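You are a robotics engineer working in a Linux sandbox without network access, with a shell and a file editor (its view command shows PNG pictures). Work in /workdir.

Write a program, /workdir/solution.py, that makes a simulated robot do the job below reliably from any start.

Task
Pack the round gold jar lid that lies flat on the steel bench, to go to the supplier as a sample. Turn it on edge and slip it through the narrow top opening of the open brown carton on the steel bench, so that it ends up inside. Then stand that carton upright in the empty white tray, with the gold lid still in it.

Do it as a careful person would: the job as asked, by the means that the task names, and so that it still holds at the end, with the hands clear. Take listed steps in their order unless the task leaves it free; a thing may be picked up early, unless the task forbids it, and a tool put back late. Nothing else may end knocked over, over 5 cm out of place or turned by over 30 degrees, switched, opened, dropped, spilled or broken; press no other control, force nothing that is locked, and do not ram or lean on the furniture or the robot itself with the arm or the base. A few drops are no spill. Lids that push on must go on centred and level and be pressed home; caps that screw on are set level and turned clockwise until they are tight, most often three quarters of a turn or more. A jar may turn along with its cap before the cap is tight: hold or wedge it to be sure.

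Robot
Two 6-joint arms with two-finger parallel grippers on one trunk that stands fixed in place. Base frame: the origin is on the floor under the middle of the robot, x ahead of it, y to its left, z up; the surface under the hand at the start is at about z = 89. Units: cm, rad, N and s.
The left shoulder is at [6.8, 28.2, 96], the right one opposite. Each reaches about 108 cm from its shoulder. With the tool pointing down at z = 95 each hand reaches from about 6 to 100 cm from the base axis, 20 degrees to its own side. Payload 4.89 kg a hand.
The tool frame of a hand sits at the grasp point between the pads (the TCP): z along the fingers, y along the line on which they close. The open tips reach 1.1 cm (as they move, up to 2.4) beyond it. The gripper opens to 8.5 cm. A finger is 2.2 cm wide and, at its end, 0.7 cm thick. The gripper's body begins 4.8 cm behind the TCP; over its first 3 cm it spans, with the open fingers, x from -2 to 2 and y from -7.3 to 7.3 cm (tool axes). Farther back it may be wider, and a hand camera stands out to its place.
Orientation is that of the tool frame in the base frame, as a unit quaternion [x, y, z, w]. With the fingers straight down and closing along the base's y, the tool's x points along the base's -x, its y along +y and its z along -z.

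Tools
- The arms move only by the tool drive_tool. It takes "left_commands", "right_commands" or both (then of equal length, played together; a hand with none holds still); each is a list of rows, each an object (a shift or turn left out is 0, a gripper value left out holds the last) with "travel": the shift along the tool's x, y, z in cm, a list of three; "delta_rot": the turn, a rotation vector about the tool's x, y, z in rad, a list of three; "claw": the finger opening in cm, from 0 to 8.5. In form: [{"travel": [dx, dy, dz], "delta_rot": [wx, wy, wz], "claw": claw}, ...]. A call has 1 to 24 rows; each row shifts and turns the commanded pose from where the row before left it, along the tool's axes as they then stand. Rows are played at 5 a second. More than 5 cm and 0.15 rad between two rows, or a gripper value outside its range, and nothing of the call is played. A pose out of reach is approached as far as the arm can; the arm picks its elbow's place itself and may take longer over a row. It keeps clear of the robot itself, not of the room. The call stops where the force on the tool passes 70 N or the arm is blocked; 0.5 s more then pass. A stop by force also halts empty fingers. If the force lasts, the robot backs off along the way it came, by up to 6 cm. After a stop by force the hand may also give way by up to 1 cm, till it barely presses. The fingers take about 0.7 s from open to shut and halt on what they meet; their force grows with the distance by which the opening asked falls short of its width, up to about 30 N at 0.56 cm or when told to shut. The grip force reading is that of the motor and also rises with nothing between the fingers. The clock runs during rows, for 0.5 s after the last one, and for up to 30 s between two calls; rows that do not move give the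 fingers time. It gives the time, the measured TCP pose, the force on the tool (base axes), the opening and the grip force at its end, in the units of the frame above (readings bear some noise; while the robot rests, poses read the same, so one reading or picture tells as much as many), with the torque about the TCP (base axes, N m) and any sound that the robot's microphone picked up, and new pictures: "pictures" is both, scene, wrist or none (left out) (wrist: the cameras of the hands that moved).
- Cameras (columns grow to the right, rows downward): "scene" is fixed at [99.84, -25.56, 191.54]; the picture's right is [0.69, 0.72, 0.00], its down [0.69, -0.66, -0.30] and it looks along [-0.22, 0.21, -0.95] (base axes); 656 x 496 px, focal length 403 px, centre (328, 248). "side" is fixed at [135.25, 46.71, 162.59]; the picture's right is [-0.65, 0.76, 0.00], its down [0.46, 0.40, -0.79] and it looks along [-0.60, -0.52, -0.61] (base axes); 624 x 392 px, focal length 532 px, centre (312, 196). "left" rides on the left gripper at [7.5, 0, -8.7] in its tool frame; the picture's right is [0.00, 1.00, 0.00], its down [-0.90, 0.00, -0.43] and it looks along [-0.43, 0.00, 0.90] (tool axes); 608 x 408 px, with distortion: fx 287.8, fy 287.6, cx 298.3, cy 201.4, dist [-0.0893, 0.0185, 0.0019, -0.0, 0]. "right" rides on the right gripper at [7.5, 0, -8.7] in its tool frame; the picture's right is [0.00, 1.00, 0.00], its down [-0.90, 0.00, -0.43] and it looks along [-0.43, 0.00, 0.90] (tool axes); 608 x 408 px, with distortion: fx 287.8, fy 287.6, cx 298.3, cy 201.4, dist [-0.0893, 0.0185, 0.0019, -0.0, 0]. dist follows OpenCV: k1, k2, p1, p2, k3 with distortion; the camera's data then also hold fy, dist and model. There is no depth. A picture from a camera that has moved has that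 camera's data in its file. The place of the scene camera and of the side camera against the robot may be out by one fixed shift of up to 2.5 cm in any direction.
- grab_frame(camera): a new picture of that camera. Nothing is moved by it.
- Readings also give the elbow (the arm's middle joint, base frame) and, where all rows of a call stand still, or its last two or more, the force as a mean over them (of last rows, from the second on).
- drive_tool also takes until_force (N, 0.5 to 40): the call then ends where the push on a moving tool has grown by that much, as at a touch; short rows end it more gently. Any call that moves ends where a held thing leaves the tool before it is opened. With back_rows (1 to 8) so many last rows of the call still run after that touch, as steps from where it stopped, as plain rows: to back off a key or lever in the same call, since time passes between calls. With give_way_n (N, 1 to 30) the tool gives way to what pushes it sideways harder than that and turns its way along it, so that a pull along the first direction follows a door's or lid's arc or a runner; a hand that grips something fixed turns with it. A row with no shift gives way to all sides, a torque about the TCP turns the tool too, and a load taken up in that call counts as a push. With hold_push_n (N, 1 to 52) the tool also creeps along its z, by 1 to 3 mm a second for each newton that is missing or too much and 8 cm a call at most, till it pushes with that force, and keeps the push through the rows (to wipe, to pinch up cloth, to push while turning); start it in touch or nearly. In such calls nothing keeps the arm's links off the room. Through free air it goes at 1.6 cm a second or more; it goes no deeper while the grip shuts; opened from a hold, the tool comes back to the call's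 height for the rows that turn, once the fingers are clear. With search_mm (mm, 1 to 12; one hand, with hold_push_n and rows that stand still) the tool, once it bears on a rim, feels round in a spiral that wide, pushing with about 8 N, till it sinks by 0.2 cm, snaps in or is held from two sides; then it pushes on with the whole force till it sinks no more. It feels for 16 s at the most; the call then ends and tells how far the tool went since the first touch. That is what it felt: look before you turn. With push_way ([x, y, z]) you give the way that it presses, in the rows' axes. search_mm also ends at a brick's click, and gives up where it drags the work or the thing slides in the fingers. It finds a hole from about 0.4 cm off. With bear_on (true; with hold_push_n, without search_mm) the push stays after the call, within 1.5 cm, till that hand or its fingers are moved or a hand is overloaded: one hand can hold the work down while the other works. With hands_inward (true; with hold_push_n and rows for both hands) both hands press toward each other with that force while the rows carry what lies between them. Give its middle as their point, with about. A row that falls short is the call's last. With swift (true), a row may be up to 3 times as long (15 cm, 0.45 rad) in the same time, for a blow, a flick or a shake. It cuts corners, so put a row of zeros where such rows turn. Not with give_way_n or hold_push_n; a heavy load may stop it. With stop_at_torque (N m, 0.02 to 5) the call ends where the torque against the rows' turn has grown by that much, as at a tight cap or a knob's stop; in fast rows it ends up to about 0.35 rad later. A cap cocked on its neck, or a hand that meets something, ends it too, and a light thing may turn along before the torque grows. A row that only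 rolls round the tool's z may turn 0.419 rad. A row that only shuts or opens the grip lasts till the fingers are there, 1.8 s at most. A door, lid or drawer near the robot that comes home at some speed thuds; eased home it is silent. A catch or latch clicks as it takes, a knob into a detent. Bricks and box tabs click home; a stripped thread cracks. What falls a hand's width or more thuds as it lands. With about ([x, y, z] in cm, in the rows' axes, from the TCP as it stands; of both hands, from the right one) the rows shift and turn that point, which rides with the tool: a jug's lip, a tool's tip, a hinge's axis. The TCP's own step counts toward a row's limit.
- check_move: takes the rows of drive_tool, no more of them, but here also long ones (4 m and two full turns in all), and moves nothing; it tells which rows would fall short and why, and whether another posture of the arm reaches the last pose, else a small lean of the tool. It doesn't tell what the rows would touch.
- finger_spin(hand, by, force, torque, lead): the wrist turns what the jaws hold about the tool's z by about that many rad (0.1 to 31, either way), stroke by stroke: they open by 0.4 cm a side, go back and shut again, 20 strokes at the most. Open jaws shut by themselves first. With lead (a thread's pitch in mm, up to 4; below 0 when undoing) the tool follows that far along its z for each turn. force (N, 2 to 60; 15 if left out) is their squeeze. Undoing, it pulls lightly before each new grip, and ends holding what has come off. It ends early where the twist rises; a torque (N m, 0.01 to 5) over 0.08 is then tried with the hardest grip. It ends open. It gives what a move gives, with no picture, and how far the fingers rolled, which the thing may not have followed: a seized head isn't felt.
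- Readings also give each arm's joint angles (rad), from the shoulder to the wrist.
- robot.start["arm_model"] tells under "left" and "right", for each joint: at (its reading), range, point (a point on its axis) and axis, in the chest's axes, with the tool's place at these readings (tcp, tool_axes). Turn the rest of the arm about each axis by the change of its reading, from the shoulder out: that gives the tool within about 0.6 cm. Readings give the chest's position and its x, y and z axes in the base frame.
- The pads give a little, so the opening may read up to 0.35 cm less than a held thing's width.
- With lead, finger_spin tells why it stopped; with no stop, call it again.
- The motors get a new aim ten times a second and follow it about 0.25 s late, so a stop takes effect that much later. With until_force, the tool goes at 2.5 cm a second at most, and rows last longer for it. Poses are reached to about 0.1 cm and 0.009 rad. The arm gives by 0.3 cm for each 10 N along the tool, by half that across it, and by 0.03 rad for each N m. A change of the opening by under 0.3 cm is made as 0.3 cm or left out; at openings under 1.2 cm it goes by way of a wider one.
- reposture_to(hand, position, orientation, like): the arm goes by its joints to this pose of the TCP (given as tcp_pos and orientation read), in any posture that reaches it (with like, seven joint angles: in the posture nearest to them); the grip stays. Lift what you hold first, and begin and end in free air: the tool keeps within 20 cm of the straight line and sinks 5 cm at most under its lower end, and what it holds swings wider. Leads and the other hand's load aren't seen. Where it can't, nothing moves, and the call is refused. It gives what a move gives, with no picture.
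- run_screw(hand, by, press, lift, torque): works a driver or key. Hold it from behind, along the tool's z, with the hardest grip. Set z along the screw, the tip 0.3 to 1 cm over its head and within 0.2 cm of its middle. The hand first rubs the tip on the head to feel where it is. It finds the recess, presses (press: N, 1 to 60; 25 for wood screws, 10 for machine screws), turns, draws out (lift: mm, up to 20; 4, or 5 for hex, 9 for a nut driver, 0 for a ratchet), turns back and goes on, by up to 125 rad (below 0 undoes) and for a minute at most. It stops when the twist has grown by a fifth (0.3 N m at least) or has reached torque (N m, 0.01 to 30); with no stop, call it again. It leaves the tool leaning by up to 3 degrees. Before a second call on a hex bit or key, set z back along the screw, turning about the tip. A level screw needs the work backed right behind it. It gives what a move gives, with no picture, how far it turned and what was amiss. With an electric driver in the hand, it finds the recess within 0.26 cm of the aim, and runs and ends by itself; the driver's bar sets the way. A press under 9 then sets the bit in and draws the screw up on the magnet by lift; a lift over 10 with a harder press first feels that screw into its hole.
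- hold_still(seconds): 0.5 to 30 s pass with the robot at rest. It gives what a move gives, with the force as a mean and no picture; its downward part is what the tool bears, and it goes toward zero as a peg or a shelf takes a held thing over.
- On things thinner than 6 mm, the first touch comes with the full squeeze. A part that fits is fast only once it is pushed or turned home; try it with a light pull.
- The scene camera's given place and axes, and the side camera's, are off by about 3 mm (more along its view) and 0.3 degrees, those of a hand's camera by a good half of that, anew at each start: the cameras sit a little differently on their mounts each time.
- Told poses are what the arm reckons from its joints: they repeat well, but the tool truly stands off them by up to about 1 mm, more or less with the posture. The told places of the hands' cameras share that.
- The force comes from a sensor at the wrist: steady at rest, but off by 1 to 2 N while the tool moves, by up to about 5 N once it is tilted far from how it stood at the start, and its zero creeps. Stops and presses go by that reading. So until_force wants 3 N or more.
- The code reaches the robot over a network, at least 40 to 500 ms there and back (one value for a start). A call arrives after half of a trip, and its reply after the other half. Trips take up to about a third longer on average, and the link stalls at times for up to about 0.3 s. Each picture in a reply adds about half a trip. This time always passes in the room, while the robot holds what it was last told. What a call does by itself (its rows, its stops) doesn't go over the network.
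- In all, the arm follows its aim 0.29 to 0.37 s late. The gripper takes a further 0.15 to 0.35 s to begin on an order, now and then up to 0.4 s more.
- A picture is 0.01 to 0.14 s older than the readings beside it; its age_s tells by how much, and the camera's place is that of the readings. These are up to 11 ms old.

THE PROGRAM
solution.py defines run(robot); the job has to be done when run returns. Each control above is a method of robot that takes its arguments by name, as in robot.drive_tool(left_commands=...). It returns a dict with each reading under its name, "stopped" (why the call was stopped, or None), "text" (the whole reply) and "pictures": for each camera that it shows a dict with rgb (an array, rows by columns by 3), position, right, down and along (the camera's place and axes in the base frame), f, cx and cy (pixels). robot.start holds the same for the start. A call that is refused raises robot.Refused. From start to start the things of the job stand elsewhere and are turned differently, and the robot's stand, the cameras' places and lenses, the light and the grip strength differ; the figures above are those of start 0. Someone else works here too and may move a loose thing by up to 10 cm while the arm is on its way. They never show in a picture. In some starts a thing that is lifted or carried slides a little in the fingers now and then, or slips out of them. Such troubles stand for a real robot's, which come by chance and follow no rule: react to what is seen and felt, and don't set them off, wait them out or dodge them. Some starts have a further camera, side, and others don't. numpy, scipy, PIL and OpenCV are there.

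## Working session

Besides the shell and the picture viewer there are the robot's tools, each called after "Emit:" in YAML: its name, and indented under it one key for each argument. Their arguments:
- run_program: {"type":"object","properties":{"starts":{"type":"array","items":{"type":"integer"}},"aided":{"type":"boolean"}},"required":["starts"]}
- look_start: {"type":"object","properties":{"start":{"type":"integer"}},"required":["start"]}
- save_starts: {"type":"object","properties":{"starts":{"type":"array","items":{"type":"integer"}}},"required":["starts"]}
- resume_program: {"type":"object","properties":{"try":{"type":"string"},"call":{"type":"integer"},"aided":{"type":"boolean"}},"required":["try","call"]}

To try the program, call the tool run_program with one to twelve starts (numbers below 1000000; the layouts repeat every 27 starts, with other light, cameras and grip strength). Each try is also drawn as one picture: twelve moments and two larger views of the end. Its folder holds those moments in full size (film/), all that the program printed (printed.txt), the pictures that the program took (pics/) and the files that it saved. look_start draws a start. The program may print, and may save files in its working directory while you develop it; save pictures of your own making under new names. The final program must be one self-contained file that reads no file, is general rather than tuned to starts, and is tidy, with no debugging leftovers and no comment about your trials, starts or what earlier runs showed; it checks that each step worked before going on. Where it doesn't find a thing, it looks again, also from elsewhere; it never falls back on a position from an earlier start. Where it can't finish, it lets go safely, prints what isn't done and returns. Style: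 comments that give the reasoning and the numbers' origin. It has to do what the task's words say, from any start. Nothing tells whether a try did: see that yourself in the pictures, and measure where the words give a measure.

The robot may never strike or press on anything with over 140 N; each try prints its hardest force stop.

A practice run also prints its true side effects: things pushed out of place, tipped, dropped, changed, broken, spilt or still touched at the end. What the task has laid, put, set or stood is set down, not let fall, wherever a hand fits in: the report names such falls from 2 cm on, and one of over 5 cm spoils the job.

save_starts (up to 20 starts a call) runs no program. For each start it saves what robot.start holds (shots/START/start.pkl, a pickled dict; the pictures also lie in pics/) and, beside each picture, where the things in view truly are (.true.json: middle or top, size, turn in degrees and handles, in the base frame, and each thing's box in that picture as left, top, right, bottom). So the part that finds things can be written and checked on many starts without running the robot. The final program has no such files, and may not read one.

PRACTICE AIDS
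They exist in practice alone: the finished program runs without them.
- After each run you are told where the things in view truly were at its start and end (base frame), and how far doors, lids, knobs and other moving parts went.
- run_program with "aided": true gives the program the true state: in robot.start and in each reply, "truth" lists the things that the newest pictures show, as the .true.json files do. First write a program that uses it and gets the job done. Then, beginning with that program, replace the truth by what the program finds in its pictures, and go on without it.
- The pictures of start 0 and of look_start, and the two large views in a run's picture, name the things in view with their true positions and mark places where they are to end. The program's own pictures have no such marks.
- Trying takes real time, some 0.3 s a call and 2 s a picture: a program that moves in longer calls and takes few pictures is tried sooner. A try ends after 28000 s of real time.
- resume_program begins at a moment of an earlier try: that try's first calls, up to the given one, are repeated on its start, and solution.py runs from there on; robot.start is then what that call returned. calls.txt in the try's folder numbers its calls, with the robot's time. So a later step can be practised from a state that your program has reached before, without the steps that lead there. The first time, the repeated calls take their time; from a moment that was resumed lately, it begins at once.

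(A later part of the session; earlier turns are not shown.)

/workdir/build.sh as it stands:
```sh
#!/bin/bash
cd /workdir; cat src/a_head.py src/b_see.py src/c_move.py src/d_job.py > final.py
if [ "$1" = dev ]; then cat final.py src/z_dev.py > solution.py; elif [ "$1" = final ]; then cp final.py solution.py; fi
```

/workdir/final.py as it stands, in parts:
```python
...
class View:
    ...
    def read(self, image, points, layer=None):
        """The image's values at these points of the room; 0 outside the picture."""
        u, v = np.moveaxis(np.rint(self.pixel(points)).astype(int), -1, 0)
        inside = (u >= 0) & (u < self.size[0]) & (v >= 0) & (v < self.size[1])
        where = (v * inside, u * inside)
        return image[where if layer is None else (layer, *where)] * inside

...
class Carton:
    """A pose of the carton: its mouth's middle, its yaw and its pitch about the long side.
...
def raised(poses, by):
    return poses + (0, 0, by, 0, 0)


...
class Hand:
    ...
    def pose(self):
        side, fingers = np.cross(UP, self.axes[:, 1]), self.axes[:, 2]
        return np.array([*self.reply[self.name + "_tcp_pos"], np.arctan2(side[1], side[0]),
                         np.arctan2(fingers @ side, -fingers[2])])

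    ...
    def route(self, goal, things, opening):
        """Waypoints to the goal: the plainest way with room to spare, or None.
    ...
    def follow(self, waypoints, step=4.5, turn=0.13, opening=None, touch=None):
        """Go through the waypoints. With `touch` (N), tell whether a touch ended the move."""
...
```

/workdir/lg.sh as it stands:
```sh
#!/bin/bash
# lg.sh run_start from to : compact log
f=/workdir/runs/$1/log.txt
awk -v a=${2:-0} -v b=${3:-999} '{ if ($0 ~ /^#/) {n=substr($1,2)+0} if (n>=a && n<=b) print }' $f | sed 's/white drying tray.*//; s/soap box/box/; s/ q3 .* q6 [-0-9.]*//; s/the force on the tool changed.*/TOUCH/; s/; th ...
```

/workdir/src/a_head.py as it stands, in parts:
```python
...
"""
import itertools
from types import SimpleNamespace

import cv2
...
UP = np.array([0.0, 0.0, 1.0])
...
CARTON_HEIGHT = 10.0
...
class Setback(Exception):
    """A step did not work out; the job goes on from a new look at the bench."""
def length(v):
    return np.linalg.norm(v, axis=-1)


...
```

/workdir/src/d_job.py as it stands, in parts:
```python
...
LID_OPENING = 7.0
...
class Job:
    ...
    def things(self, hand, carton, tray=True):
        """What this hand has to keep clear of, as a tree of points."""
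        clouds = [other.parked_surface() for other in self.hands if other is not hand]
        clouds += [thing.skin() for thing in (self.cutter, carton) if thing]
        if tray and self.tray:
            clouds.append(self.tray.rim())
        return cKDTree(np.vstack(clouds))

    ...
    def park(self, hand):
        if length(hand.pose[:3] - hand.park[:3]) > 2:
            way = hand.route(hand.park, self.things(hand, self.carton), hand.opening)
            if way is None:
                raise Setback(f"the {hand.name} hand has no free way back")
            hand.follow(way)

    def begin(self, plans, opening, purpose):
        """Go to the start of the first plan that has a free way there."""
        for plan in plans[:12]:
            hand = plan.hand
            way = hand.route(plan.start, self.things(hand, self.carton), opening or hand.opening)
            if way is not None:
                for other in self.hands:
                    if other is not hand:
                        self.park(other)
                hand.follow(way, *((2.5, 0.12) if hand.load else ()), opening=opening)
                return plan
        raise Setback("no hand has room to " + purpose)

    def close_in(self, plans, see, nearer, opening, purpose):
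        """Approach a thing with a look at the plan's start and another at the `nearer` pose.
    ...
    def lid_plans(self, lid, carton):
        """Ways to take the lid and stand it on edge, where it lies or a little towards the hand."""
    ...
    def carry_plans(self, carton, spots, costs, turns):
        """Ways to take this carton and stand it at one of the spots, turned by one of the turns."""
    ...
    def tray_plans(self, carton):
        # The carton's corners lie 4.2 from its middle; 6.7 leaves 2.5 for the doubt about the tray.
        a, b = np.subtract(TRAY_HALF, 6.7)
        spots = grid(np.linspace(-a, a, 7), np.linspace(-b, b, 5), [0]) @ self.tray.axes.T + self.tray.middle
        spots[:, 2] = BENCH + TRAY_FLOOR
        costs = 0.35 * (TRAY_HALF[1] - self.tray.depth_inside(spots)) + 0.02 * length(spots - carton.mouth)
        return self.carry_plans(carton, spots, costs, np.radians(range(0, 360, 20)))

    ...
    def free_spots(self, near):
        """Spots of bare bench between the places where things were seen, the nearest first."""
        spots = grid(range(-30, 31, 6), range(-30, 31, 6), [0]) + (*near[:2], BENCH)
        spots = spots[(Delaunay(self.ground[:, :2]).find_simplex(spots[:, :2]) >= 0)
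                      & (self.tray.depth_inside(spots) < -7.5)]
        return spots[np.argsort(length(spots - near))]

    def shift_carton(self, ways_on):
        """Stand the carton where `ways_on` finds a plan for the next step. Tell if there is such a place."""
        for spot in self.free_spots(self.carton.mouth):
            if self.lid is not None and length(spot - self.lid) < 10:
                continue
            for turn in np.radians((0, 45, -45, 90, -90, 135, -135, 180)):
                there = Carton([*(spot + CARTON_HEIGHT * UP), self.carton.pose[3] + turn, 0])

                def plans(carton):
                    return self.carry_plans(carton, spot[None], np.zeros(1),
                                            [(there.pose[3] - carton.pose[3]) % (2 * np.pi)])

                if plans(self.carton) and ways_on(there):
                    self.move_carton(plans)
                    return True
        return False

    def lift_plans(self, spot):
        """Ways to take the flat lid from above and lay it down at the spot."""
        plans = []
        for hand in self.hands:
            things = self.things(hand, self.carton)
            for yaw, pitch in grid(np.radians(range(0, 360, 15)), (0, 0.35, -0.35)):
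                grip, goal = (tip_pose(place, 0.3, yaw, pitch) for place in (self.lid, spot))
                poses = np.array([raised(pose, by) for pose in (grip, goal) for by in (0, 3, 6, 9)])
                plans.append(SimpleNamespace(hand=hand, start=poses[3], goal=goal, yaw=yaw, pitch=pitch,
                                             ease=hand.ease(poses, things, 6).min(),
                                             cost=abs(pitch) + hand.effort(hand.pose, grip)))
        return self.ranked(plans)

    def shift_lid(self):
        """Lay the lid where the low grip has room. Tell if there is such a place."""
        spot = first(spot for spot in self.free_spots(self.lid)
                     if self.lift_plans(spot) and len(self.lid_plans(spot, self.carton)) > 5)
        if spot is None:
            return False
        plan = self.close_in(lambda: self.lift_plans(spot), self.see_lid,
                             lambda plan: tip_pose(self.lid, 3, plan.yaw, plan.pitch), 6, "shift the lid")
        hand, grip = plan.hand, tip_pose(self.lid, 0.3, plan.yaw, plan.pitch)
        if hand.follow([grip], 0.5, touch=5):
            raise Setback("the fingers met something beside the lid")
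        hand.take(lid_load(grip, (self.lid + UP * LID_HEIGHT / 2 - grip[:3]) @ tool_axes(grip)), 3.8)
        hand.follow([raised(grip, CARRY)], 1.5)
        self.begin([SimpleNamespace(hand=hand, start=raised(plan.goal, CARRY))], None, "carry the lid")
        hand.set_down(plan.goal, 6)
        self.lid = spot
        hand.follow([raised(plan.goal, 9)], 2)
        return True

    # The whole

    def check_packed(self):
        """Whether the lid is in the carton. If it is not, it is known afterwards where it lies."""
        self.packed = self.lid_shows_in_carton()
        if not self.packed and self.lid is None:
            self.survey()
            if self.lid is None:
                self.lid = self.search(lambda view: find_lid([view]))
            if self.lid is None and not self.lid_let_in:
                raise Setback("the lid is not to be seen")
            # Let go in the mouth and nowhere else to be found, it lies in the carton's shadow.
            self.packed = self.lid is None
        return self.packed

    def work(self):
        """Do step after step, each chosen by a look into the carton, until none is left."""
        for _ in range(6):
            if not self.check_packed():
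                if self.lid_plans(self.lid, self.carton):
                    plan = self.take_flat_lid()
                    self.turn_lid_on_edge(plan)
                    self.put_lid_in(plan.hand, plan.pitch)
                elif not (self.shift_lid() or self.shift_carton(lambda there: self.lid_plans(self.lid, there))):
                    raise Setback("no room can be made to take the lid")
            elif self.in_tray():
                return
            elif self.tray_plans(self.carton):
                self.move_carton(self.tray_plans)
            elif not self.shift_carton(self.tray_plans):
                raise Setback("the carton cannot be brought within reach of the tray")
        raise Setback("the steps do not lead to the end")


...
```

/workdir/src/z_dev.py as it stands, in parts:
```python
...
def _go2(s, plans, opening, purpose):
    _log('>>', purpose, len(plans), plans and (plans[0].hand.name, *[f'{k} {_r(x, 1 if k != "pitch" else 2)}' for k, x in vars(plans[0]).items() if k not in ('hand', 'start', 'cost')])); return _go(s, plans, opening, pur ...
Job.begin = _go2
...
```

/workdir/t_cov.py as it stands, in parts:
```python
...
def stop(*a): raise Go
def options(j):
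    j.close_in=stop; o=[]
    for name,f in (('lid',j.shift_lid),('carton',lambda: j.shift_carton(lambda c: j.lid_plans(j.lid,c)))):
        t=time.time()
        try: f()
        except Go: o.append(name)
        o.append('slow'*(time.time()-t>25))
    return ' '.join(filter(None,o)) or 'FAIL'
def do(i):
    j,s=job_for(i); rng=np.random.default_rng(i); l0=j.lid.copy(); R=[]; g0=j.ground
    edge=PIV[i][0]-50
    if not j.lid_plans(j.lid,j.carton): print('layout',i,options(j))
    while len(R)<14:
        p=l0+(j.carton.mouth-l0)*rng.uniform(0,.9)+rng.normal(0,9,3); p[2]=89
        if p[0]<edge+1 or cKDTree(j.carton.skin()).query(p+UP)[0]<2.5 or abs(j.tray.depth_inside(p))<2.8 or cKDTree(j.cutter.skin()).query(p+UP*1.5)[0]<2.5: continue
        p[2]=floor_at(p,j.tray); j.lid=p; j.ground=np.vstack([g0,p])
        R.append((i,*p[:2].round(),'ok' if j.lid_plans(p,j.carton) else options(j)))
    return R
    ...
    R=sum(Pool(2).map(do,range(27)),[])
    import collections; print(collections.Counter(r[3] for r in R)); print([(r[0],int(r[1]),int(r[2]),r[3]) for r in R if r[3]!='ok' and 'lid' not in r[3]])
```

Emit:
run_program:
  starts: [242,223,237,243]
  aided: true

```text
start 242: the program ran to its end; ended at 128 s after 70 calls; force stops 0; side effects: none; picture: runs/017_start242/film.png
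truly, at the start (base frame, cm): lid middle [74.3, 15.0, 89.7], turned -90.0 degrees; box top [67.9, -15.6, 89.4], turned 138.0 degrees; soap box middle [67.9, -15.6, 94.0], turned 138.0 degrees; white drying tray top [98.5, -38.0, 89.4], turned -89.0 degrees; batch card middle [64.0, -41.0, 89.0], turned -87.0 degrees; soap box flap middle [65.6, -18.2, 100.7], turned to 135.0 degrees (shut 0.0, open 135.0); drying tray middle [98.5, -38.0, 90.1], turned -89.0 degrees
truly, at the end (base frame, cm): lid middle [97.4, -34.9, 92.2], turned -142.0 degrees; box top [98.7, -34.8, 89.8], turned -142.0 degrees; soap box middle [98.7, -34.8, 94.4], turned -142.0 degrees; white drying tray top [98.5, -38.0, 89.4], turned -89.0 degrees; batch card middle [64.0, -41.0, 89.0], turned -87.0 degrees
truly, parts that move: soap box flap turns from 0 (shut) to 135 (open) degrees: 135 at the start, 135 to 135 on the way, 135 at the end; eleventh wire peg turns from 0 (shut) to 360 (open) degrees: -0 at the start, -0 to -0 on the way, -0 at the end; tenth wire peg turns from 0 (shut) to 360 (open) degrees: -0 at the start, -0 to -0 on the way, -0 at the end; soap cutter handle turns from 0 (shut) to 74 (open) degrees: 74 at the start, 74 to 74 on the way, 74 at the end; ninth wire peg turns from 0 (shut) to 360 (open) degrees: 0 at the start, 0 to 0 on the way, 0 at the end; eighth wire peg turns from 0 (shut) to 360 (open) degrees: -0 at the start, -0 to -0 on the way, -0 at the end; seventh wire peg turns from 0 (shut) to 360 (open) degrees: -0 at the start, -0 to -0 on the way, -0 at the end
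Done: the lid is in the carton, which stands in the tray.

start 223: the program ran to its end; ended at 162 s after 86 calls; force stops 0; side effects: none; picture: runs/017_start223/film.png
truly, at the start (base frame, cm): lid middle [71.2, 20.0, 89.7], turned -90.0 degrees; box top [65.1, -3.2, 89.4], turned -89.0 degrees; soap box middle [65.1, -3.2, 94.0], turned -89.0 degrees; white drying tray top [91.7, -21.5, 89.4], turned 122.0 degrees; soap box flap middle [68.6, -3.1, 100.7], turned to 135.0 degrees (shut 0.0, open 135.0); batch card middle [69.0, -36.0, 89.0], turned -87.0 degrees
truly, at the end (base frame, cm): lid middle [89.9, -19.6, 92.2], turned -88.0 degrees; box top [90.0, -18.8, 89.8], turned -88.0 degrees; soap box middle [90.0, -18.8, 94.4], turned -88.0 degrees; white drying tray top [91.7, -21.5, 89.4], turned 122.0 degrees; batch card middle [69.0, -36.0, 89.0], turned -87.0 degrees
truly, parts that move: soap box flap turns from 0 (shut) to 135 (open) degrees: 135 at the start, 135 to 135 on the way, 135 at the end; soap cutter handle turns from 0 (shut) to 74 (open) degrees: 74 at the start, 74 to 74 on the way, 74 at the end; eleventh wire peg turns from 0 (shut) to 360 (open) degrees: -0 at the start, -0 to -0 on the way, -0 at the end; tenth wire peg turns from 0 (shut) to 360 (open) degrees: -0 at the start, -0 to -0 on the way, -0 at the end
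Setback: the lid is not between the fingers
Done: the lid is in the carton, which stands in the tray.

start 237: the program ran to its end; ended at 176 s after 101 calls; force stops 0; side effects: none; picture: runs/017_start237/film.png
truly, at the start (base frame, cm): lid middle [75.0, 23.3, 89.7], turned -90.0 degrees; box top [66.7, 27.7, 89.4], turned -175.0 degrees; soap box middle [66.7, 27.7, 94.0], turned -175.0 degrees; white drying tray top [83.2, -2.7, 89.4], turned 53.0 degrees; soap box flap middle [67.0, 24.2, 100.7], turned to 135.0 degrees (shut 0.0, open 135.0)
truly, at the end (base frame, cm): lid middle [85.0, -0.8, 92.2], turned -157.0 degrees; box top [85.3, -0.6, 89.8], turned -155.0 degrees; soap box middle [85.3, -0.6, 94.4], turned -155.0 degrees; white drying tray top [83.2, -2.7, 89.4], turned 53.0 degrees; batch card middle [69.0, -36.0, 89.0], turned -87.0 degrees
truly, parts that move: soap box flap turns from 0 (shut) to 135 (open) degrees: 135 at the start, 135 to 135 on the way, 135 at the end; soap cutter handle turns from 0 (shut) to 74 (open) degrees: 74 at the start, 74 to 74 on the way, 74 at the end; eleventh wire peg turns from 0 (shut) to 360 (open) degrees: -0 at the start, -0 to -0 on the way, -0 at the end; tenth wire peg turns from 0 (shut) to 360 (open) degrees: -0 at the start, -0 to -0 on the way, -0 at the end; ninth wire peg turns from 0 (shut) to 360 (open) degrees: 0 at the start, 0 to 0 on the way, 0 at the end; eighth wire peg turns from 0 (shut) to 360 (open) degrees: -0 at the start, -0 to -0 on the way, -0 at the end; seventh wire peg turns from 0 (shut) to 360 (open) degrees: -0 at the start, -0 to -0 on the way, -0 at the end; sixth wire peg turns from 0 (shut) to 360 (open) degrees: 0 at the start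, 0 to 0 on the way, 0 at the end
Setback: no hand has room to shift the lid
Setback: no hand has room to shift the lid
Setback: no hand has room to shift the lid
Setback: no hand has room to shift the lid
Done: the lid is in the carton, which stands in the tray.

start 243: the program ran to its end; ended at 135 s after 74 calls; force stops 0; side effects: none; picture: runs/017_start243/film.png
truly, at the start (base frame, cm): lid middle [78.9, 20.0, 89.7], turned -90.0 degrees; box top [84.3, 10.1, 89.4], turned 89.0 degrees; soap box middle [84.3, 10.1, 94.0], turned 89.0 degrees; white drying tray top [96.0, -18.8, 89.4], turned -19.0 degrees; batch card middle [69.0, -36.0, 89.0], turned -87.0 degrees; soap box flap middle [80.8, 10.1, 100.7], turned to 135.0 degrees (shut 0.0, open 135.0); soap cutter handle middle [101.5, 50.0, 104.9], turned to 74.0 degrees (shut 0.0, open 74.0)
truly, at the end (base frame, cm): lid middle [87.5, -11.9, 92.2], turned 40.0 degrees; box top [88.1, -11.7, 89.8], turned -140.0 degrees; soap box middle [88.1, -11.7, 94.4], turned -140.0 degrees; white drying tray top [96.0, -18.8, 89.4], turned -19.0 degrees; batch card middle [69.0, -36.0, 89.0], turned -87.0 degrees
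truly, parts that move: soap box flap turns from 0 (shut) to 135 (open) degrees: 135 at the start, 135 to 135 on the way, 135 at the end; soap cutter handle turns from 0 (shut) to 74 (open) degrees: 74 at the start, 74 to 74 on the way, 74 at the end; eleventh wire peg turns from 0 (shut) to 360 (open) degrees: -0 at the start, -0 to -0 on the way, -0 at the end; tenth wire peg turns from 0 (shut) to 360 (open) degrees: -0 at the start, -0 to -0 on the way, -0 at the end; ninth wire peg turns from 0 (shut) to 360 (open) degrees: 0 at the start, 0 to 0 on the way, 0 at the end; eighth wire peg turns from 0 (shut) to 360 (open) degrees: -0 at the start, -0 to -0 on the way, -0 at the end
Done: the lid is in the carton, which stands in the tray.
```

```bash
cd /workdir && ./lg.sh 017_start237 0 70 | grep -v "find_tray\|pic \(scene\|side\|right\)\|find_carton" | cut -c1-140 | head -75; echo; ./lg.sh 017_start242 7 24 | grep -v "find_tray\|find_carton" | cut -c1-130
```

```text
#1 t1.8 left n5 p[53.96, 44.93, 128.06] o8.53 g0.2 F[-0.7, 0.9, -0.4]   
#2 t4.4 right n9 p[54.03, -44.97, 128.02] o8.53 g0.1 F[-0.5, 0.5, -1.5]   
#5 pic left lid: [75.0, 23.3, 89.7] y-90.0 t0 box: [66.7, 27.7, 94.0] y-175.0 t0 
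    find_cutter [104.6, 49.5, 89.0, -0.02, 0.0]
    find_lid [75.3, 23.0, 89.0] err [0.3, -0.3]
>> look into the carton 53 ('left', 'ease 3.5')
#7 t10.9 left n8 p[69.68, 24.45, 108.28] o8.53 g0.0 F[-0.1, 0.6, -0.7]   
#8 pic left lid: [75.0, 23.3, 89.7] y-90.0 t0 box: [66.7, 27.7, 94.0] y-175.0 t0 
>> shift the lid 2 ('left', 'goal [81.2, 29.3, 91.7, 1.8, 0.4]', 'yaw 1.8', 'pitch 0.35', 'ease 0.9')
!! SETBACK no hand has room to shift the lid
#10 t17.2 left n8 p[53.91, 45.04, 127.93] o8.53 g0.0 F[-0.3, 0.6, -0.1]   
#13 pic left lid: [75.0, 23.3, 89.7] y-90.0 t0 box: [66.7, 27.7, 94.0] y-175.0 t0 
    find_lid [75.3, 22.95, 89.0] err [0.3, -0.35]
>> look into the carton 53 ('left', 'ease 3.5')
#15 t23.8 left n8 p[67.89, 23.69, 108.24] o8.53 g0.1 F[0.2, -0.5, -0.2]   
#16 pic left lid: [75.0, 23.3, 89.7] y-90.0 t0 box: [66.7, 27.7, 94.0] y-175.0 t0 
>> shift the lid 2 ('left', 'goal [81.2, 29.2, 91.7, 1.8, 0.4]', 'yaw 1.8', 'pitch 0.35', 'ease 0.9')
!! SETBACK no hand has room to shift the lid
#18 t30.1 left n8 p[54.05, 44.97, 128.08] o8.53 g0.0 F[0.2, 0.5, 0.5]   
#21 pic left lid: [75.0, 23.3, 89.7] y-90.0 t0 box: [66.7, 27.7, 94.0] y-175.0 t0 
    find_lid [75.25, 23.0, 89.0] err [0.25, -0.3]
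>> look into the carton 53 ('left', 'ease 3.5')
#23 t37.7 left n13 p[63.25, 24.48, 108.12] o8.53 g0.1 F[0.4, 0.7, 0.2]   
#24 pic left lid: [75.0, 23.3, 89.7] y-90.0 t0 box: [66.7, 27.7, 94.0] y-175.0 t0 
>> shift the lid 2 ('left', 'goal [81.2, 29.3, 91.7, 1.8, 0.4]', 'yaw 1.8', 'pitch 0.35', 'ease 0.9')
!! SETBACK no hand has room to shift the lid
#26 t44.8 left n13 p[54.11, 44.95, 128.01] o8.53 g0.0 F[-0.1, 0.7, 0.3]   
#29 pic left lid: [75.0, 23.3, 89.7] y-90.0 t0 box: [66.7, 27.7, 94.0] y-175.0 t0 
    find_lid [75.25, 23.05, 89.0] err [0.25, -0.25]
>> look into the carton 53 ('left', 'ease 3.5')
#31 t52.9 left n8 p[70.57, 25.36, 108.14] o8.53 g0.0 F[0.1, 0.2, -0.1]   
#32 pic left lid: [75.0, 23.3, 89.7] y-90.0 t0 box: [66.7, 27.7, 94.0] y-175.0 t0 
>> shift the lid 2 ('left', 'goal [81.2, 29.3, 91.7, 1.8, 0.4]', 'yaw 1.8', 'pitch 0.35', 'ease 0.8')
!! SETBACK no hand has room to shift the lid
#34 t59.0 left n8 p[53.89, 45.12, 127.86] o8.53 g0.2 F[-0.3, 0.3, -0.2]   
#37 pic left lid: [75.0, 23.3, 89.7] y-90.0 t0 box: [66.7, 27.7, 94.0] y-175.0 t0 
    find_lid [75.3, 23.0, 89.0] err [0.3, -0.3]
>> look into the carton 52 ('left', 'ease 3.5')
#39 t65.4 left n8 p[72.16, 31.23, 108.26] o8.53 g0.0 F[-0.5, -0.1, 0.3]   
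#40 pic left lid: [75.0, 23.3, 89.7] y-90.0 t0 box: [66.7, 27.7, 94.0] y-175.0 t0 
>> shift the lid 1 ('left', 'goal [81.3, 35.0, 91.4, 5.2, 0.0]', 'yaw 5.2', 'pitch 0.0', 'ease 0.9')
#41 t73.6 left n17 p[75.39, 23.04, 100.38] o6.03 g0.1 F[0.7, -0.6, 0.5]   
#42 pic left lid: [75.0, 23.3, 89.7] y-90.0 t0 box: [66.7, 27.7, 94.0] y-175.0 t0 
    find_lid [75.2, 23.3, 89.0] err [0.2, 0.0]
#43 t75.6 left n3 p[75.2, 23.28, 94.18] o6.03 g0.0 F[0.3, 0.1, 0.4]   
#44 pic left lid: [75.0, 23.3, 89.7] y-90.0 t0 box: [66.7, 27.7, 94.0] y-175.0 t0 
    find_lid [75.15, 23.35, 89.0] err [0.15, 0.05]
#45 t78.0 left n6 p[75.17, 23.33, 91.43] o6.03 g0.1 F[0.2, -0.4, 1.0]   
#46 t80.6 left n3 p[75.18, 23.32, 91.45] o4.68 g23.6 F[-0.1, -0.6, 1.2]   
#47 t82.0 left n3 p[75.13, 23.42, 95.74] o4.68 g23.4 F[-0.9, 0.5, -1.0]   
>> carry the lid 1 ('left',)
#48 t86.4 left n18 p[81.26, 35.07, 95.92] o4.68 g23.4 F[-0.3, 0.9, 0.5]   
#49 t90.6 left n19 p[81.27, 35.06, 91.45] o4.68 g23.8 F[0.5, -0.1, 1.2]  stopped in row 18 (left hand): TOUCH
#50 t92.4 left n3 p[81.27, 35.05, 91.44] o6.01 g0.0 F[0.0, 0.9, 0.9]   
#51 t94.2 left n5 p[81.35, 35.04, 100.47] o6.01 g0.1 F[0.2, 0.1, 0.4]   
>> look into the carton 56 ('left', 'ease 3.5')
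#52 t96.0 left n5 p[66.63, 33.64, 108.22] o8.48 g0.0 F[0.1, 0.7, 0.0]   
#53 pic left lid: [81.2, 35.1, 89.7] y-89.0 t0 box: [66.7, 27.7, 94.0] y-175.0 t0 
>> take the lid 31 ('left', 'yaw 5.3', 'foot [78.5, 39.1, 89.0]', 'turn -0.7', 'pitch 0.0', 'ease 3.3')
#54 t100.7 left n9 p[78.94, 38.34, 99.14] o7.0 g0.0 F[-0.6, 1.6, 2.6]   
#55 pic left lid: [81.2, 35.1, 89.7] y-89.0 t0 box: [66.7, 27.7, 94.0] y-175.0 t0 
    find_lid [81.45, 35.1, 89.0] err [0.25, -0.0]
#56 t102.6 left n3 p[80.88, 36.01, 93.14] o7.0 g0.1 F[-0.3, 1.4, 2.8]   
#57 pic left lid: [81.2, 35.1, 89.7] y-89.0 t0 box: [66.7, 27.7, 94.0] y-175.0 t0 
    find_lid [81.4, 35.15, 89.0] err [0.2, 0.05]
#60 t106.1 left n4 p[80.76, 36.08, 91.58] o7.0 g0.0 F[-0.2, 1.3, 3.0]   
#61 t108.4 left n8 p[80.73, 36.12, 90.76] o7.0 g0.0 F[-0.6, 1.5, 3.1]  stopped in row 8 (left hand): TOUCH
#62 t109.4 left n1 p[80.78, 36.03, 91.02] o7.0 g0.0 F[-0.4, 1.2, 2.2]   
#63 t111.2 left n3 p[80.8, 36.03, 91.02] o4.68 g19.4 F[-0.7, 1.3, 1.9]   
#64 t116.8 left n24 p[78.42, 38.22, 94.37] o4.68 g19.3 F[0.6, -0.3, 0.2]   
#65 t118.4 left n3 p[78.36, 37.71, 93.91] o4.68 g19.4 F[1.2, -0.1, 0.8]   
#66 t120.6 left n9 p[78.34, 37.79, 92.32] o4.68 g19.6 F[2.6, -0.2, 1.0]  stopped in row 8 (left hand): TOUCH
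#67 t122.4 left n3 p[78.33, 37.78, 92.32] o5.73 g0.0 F[1.9, 0.1, -0.2]   
#68 t124.4 left n6 p[78.48, 39.09, 91.54] o5.73 g0.1 F[0.2, 0.0, 0.3]   
#69 pic left lid: [78.4, 39.1, 91.4] y174.0 t90 box: [66.7, 27.7, 94.0] y-175.0 t0 

#7 t10.7 right n10 p[68.35, -12.97, 106.91] o8.52 g0.1 F[-1.2, 0.2, 0.9]   
#8 pic right lid: [74.3, 15.0, 89.7] y-90.0 t0 box: [67.9, -15.6, 94.0] y138.0 t0 
>> shift the lid 38 ('right', 'goal [80.5, -2.8, 91.7, 4.5, -0.4]', 'yaw 4.5', 'pitch -0.35', 'ease 3.5')
#9 t19.9 right n7 p[74.49, 15.31, 100.77] o6.01 g0.1 F[0.7, -0.3, -0.6]   
#10 pic right lid: [74.3, 15.0, 89.7] y-90.0 t0 box: [67.9, -15.6, 94.0] y138.0 t0 
    find_lid [74.35, 15.2, 89.0] err [0.05, 0.2]
#11 t21.5 right n3 p[74.48, 15.49, 94.42] o6.04 g0.0 F[0.7, -0.5, -0.4]   
#12 pic right lid: [74.3, 15.0, 89.7] y-90.0 t0 box: [67.9, -15.6, 94.0] y138.0 t0 
    find_lid [74.4, 15.15, 89.0] err [0.1, 0.15]
#13 t23.8 right n6 p[74.46, 15.48, 91.65] o6.01 g0.1 F[1.0, -0.3, -0.7]   
#14 t26.2 right n3 p[74.47, 15.48, 91.68] o4.72 g37.3 F[1.1, -0.4, -0.4]   
#15 t27.6 right n3 p[74.46, 15.47, 96.1] o4.72 g36.7 F[0.3, -0.4, -0.7]   
>> carry the lid 1 ('right',)
#16 t30.0 right n8 p[80.61, -2.75, 96.03] o4.72 g37.6 F[1.1, -0.3, -0.7]   
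#17 t34.0 right n18 p[80.52, -2.72, 91.68] o4.72 g37.1 F[0.6, -0.1, 0.6]  stopped in row 17 (right hand): TOUCH
#18 t35.7 right n3 p[80.52, -2.72, 91.67] o6.01 g0.0 F[0.8, -0.5, -0.1]   
#19 t37.5 right n5 p[80.48, -2.77, 100.66] o6.01 g0.0 F[0.8, -0.6, -0.4]   
>> look into the carton 67 ('right', 'ease 3.5')
#20 t39.1 right n4 p[69.51, -9.44, 108.34] o8.52 g0.0 F[0.0, -0.2, -0.1]   
#21 pic right lid: [80.4, -3.2, 89.7] y-89.0 t0 box: [67.9, -15.6, 94.0] y138.0 t0 
>> take the lid 10 ('right', 'yaw 1.8', 'foot [81.6, -7.9, 89.0]', 'turn 0.0', 'pitch 0.0', 'ease 3.5')
#22 t45.6 right n24 p[70.07, -12.26, 108.35] o7.05 g0.0 F[3.1, 0.0, -1.1]   
#23 t47.5 right n5 p[81.33, -6.99, 99.11] o7.05 g0.1 F[2.5, -0.2, -1.1]   
#24 pic right lid: [80.4, -3.2, 89.7] y-89.0 t0 box: [67.9, -15.6, 94.0] y138.0 t0 
    find_lid [80.3, -3.15, 89.0] err [-0.1, 0.05]
```

```bash
cd /workdir && python3 - <<'EOF'
def sub(path, old, new):
    s = open(path).read()
    assert s.count(old) == 1, (path, old, s.count(old))
    open(path, 'w').write(s.replace(old, new))
sub('src/a_head.py', "import itertools\n", "import itertools\nfrom functools import partial\n")
sub('src/d_job.py', '''    def begin(self, plans, opening, purpose):
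        """Go to the start of the first plan that has a free way there."""
        for plan in plans[:12]:
            hand = plan.hand
            way = hand.route(plan.start, self.things(hand, self.carton), opening or hand.opening)
            if way is not None:
                for other in self.hands:
                    if other is not hand:
                        self.park(other)
                hand.follow(way, *((2.5, 0.12) if hand.load else ()), opening=opening)
                return plan
        raise Setback("no hand has room to " + purpose)
''', '''    def first_open(self, plans, opening):
        """The first plan that has a free way to its start, which is noted in it; or None."""
        for plan in plans[:12]:
            plan.way = plan.hand.route(plan.start, self.things(plan.hand, self.carton), opening or plan.hand.opening)
            if plan.way is not None:
                return plan
        return None

    def begin(self, plans, opening, purpose):
        """Go to the start of the first open plan, with the other hand parked."""
        plan = self.first_open(plans, opening)
        if plan is None:
            raise Setback("no hand has room to " + purpose)
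        for other in self.hands:
            if other is not plan.hand:
                self.park(other)
        plan.hand.follow(plan.way, *((2.5, 0.12) if plan.hand.load else ()), opening=opening)
        return plan
''')
s=open('src/d_job.py').read()
a=s.index('    def shift_carton(self, ways_on):'); b=s.index('    def lift_plans(self, spot):')
s=s[:a]+s[b:]
a=s.index('    def shift_lid(self):'); b=s.index('        plan = self.close_in(lambda: self.lift_plans(spot)')
s=s[:a]+'''    def shift_lid(self, spot):
'''+s[b:]
open('src/d_job.py','w').write(s)
sub('src/d_job.py', '''        hand.follow([raised(plan.goal, 9)], 2)
        return True
''', '''        hand.follow([raised(plan.goal, 9)], 2)

    def shift_plans(self, there, carton):
        """Ways to stand this carton as the other one stands."""
        return self.carry_plans(carton, there.mouth[None] - CARTON_HEIGHT * UP, np.zeros(1),
                                [(there.pose[3] - carton.pose[3]) % (2 * np.pi)])

    def lid_shifts(self):
        """For each free spot: the plans to get the lid there, those that go on from there, and the deed."""
        for spot in self.free_spots(self.lid):
            yield self.lift_plans(spot), partial(self.lid_plans, spot, self.carton), partial(self.shift_lid, spot)

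    def carton_shifts(self, ways_on):
        """The same for the carton, at each eighth of a turn."""
        for spot, turn in itertools.product(self.free_spots(self.carton.mouth), (0, 1, -1, 2, -2, 3, -3, 4)):
            if self.lid is None or length(spot - self.lid) > 10:
                there = Carton([*(spot + CARTON_HEIGHT * UP), self.carton.pose[3] + turn * np.pi / 4, 0])
                plans = partial(self.shift_plans, there)
                yield plans(self.carton), partial(ways_on, there), partial(self.move_carton, plans)

    def make_room(self, shifts, purpose):
        """Do the first shift that has 2 to spare in itself and in the step after it, else the roomiest."""
        best_ease, best = 0, None
        for plans, ways_on, deed in shifts:
            if plans and plans[0].ease > best_ease:
                ease = min(plans[0].ease, max((plan.ease for plan in ways_on()), default=0))
                if ease > best_ease and self.first_open(plans[:3], 8.5 if deed.func == self.move_carton else 6):
                    best_ease, best = ease, deed
            if best_ease > 2:
                break
        if best is None:
            raise Setback("no room can be made to " + purpose)
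        best()
''')
sub('src/d_job.py', "self.first_open(plans[:3], 8.5 if deed.func == self.move_carton else 6)", "self.first_open(plans[:3], 8.5)")
sub('src/d_job.py', '''                if self.lid_plans(self.lid, self.carton):
''', '''                if self.first_open(self.lid_plans(self.lid, self.carton), LID_OPENING):
''')
sub('src/d_job.py', '''                elif not (self.shift_lid() or self.shift_carton(lambda there: self.lid_plans(self.lid, there))):
                    raise Setback("no room can be made to take the lid")
''', '''                else:
                    carton_shifts = self.carton_shifts(partial(self.lid_plans, self.lid))
                    self.make_room(itertools.chain(self.lid_shifts(), carton_shifts), "take the lid")
''')
sub('src/d_job.py', '''            elif self.tray_plans(self.carton):
''', '''            elif self.first_open(self.tray_plans(self.carton), 8.5):
''')
sub('src/d_job.py', '''            elif not self.shift_carton(self.tray_plans):
                raise Setback("the carton cannot be brought within reach of the tray")
''', '''            else:
                self.make_room(self.carton_shifts(self.tray_plans), "reach the tray")
''')
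sub('src/z_dev.py', "if k not in ('hand', 'start', 'cost')", "if k not in ('hand', 'start', 'cost', 'way')")
EOF
python3 - <<'EOF'
s=open('/workdir/t_cov.py').read()
a=s.index('def options(j):'); b=s.index('def do(i):')
s=s[:a]+'''def options(j):
    got=[]; t=time.time()
    j.shift_lid=lambda spot: got.append('lid %.1f'%j.lift_plans(spot)[0].ease); j.move_carton=lambda plans: got.append('carton %.1f'%plans(j.carton)[0].ease)
    try: j.make_room(itertools.chain(j.lid_shifts(), j.carton_shifts(partial(j.lid_plans,j.lid))),'')
    except Setback: got.append('FAIL')
    return got[0]+' %ds'%(time.time()-t)
'''+s[b:]
s=s.replace("'ok' if j.lid_plans(p,j.carton) else","'ok' if j.first_open(j.lid_plans(p,j.carton),7) else").replace("print(collections.Counter(r[3] for r in R)); print([(r[0],int(r[1]),int(r[2]),r[3]) for r in R if r[3]!='ok' and 'lid' not in r[3]])","print(collections.Counter(r[3].split()[0] for r in R)); print(*['%d(%d,%d) %s;'%r for r in R if r[3]!='ok'])")
open('/workdir/t_cov.py','w').write(s)
EOF
./build.sh; time python3 t_cov.py
```

```text
layout 21 carton 3.5 5s
layout 26 lid 3.5 1s
Counter({'ok': 336, 'carton': 21, 'lid': 16, 'FAIL': 5})
0(81,1) carton 2.5 15s; 0(91,14) FAIL 14s; 0(95,27) FAIL 13s; 0(91,22) lid 1.4 13s; 0(89,1) FAIL 16s; 2(56,8) carton 3.5 7s; 2(54,5) carton 3.5 9s; 3(97,14) lid 1.5 52s; 3(92,30) lid 3.1 4s; 4(75,-3) carton 3.5 9s; 4(89,-8) lid 2.2 7s; 5(84,29) carton 3.5 44s; 5(65,14) carton 3.5 9s; 6(73,18) carton 3.5 6s; 7(67,-9) carton 3.5 6s; 8(74,13) lid 2.8 0s; 8(57,6) lid 2.5 1s; 8(87,31) FAIL 14s; 8(75,12) lid 2.6 0s; 9(67,-1) carton 3.5 10s; 9(63,-3) carton 3.5 11s; 9(67,-1) carton 3.5 11s; 12(71,-8) lid 2.5 0s; 12(62,-5) lid 1.9 7s; 12(62,-3) lid 2.2 0s; 14(81,19) lid 3.5 2s; 15(86,19) lid 3.5 0s; 17(57,15) carton 3.5 8s;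 17(57,16) carton 3.5 6s; 17(57,14) carton 3.5 7s; 17(90,5) FAIL 27s; 21(83,10) lid 1.9 23s; 21(68,23) carton 3.5 5s; 21(65,22) carton 3.2 4s; 21(71,24) carton 3.5 6s; 22(49,2) carton 3.5 8s; 22(62,3) carton 3.5 12s; 23(59,28) carton 3.5 6s; 23(48,32) carton 3.5 5s; 26(66,-8) lid 2.5 1s; 26(70,17) lid 3.5 1s; 26(78,23) lid 3.2 3s;
real	5m2.285s
user	9m41.851s
sys	0m0.418s
```

```bash
cd /workdir && ./build.sh dev && python3 -c "import solution" && rm -f log.txt
```

```text
(no output)
```

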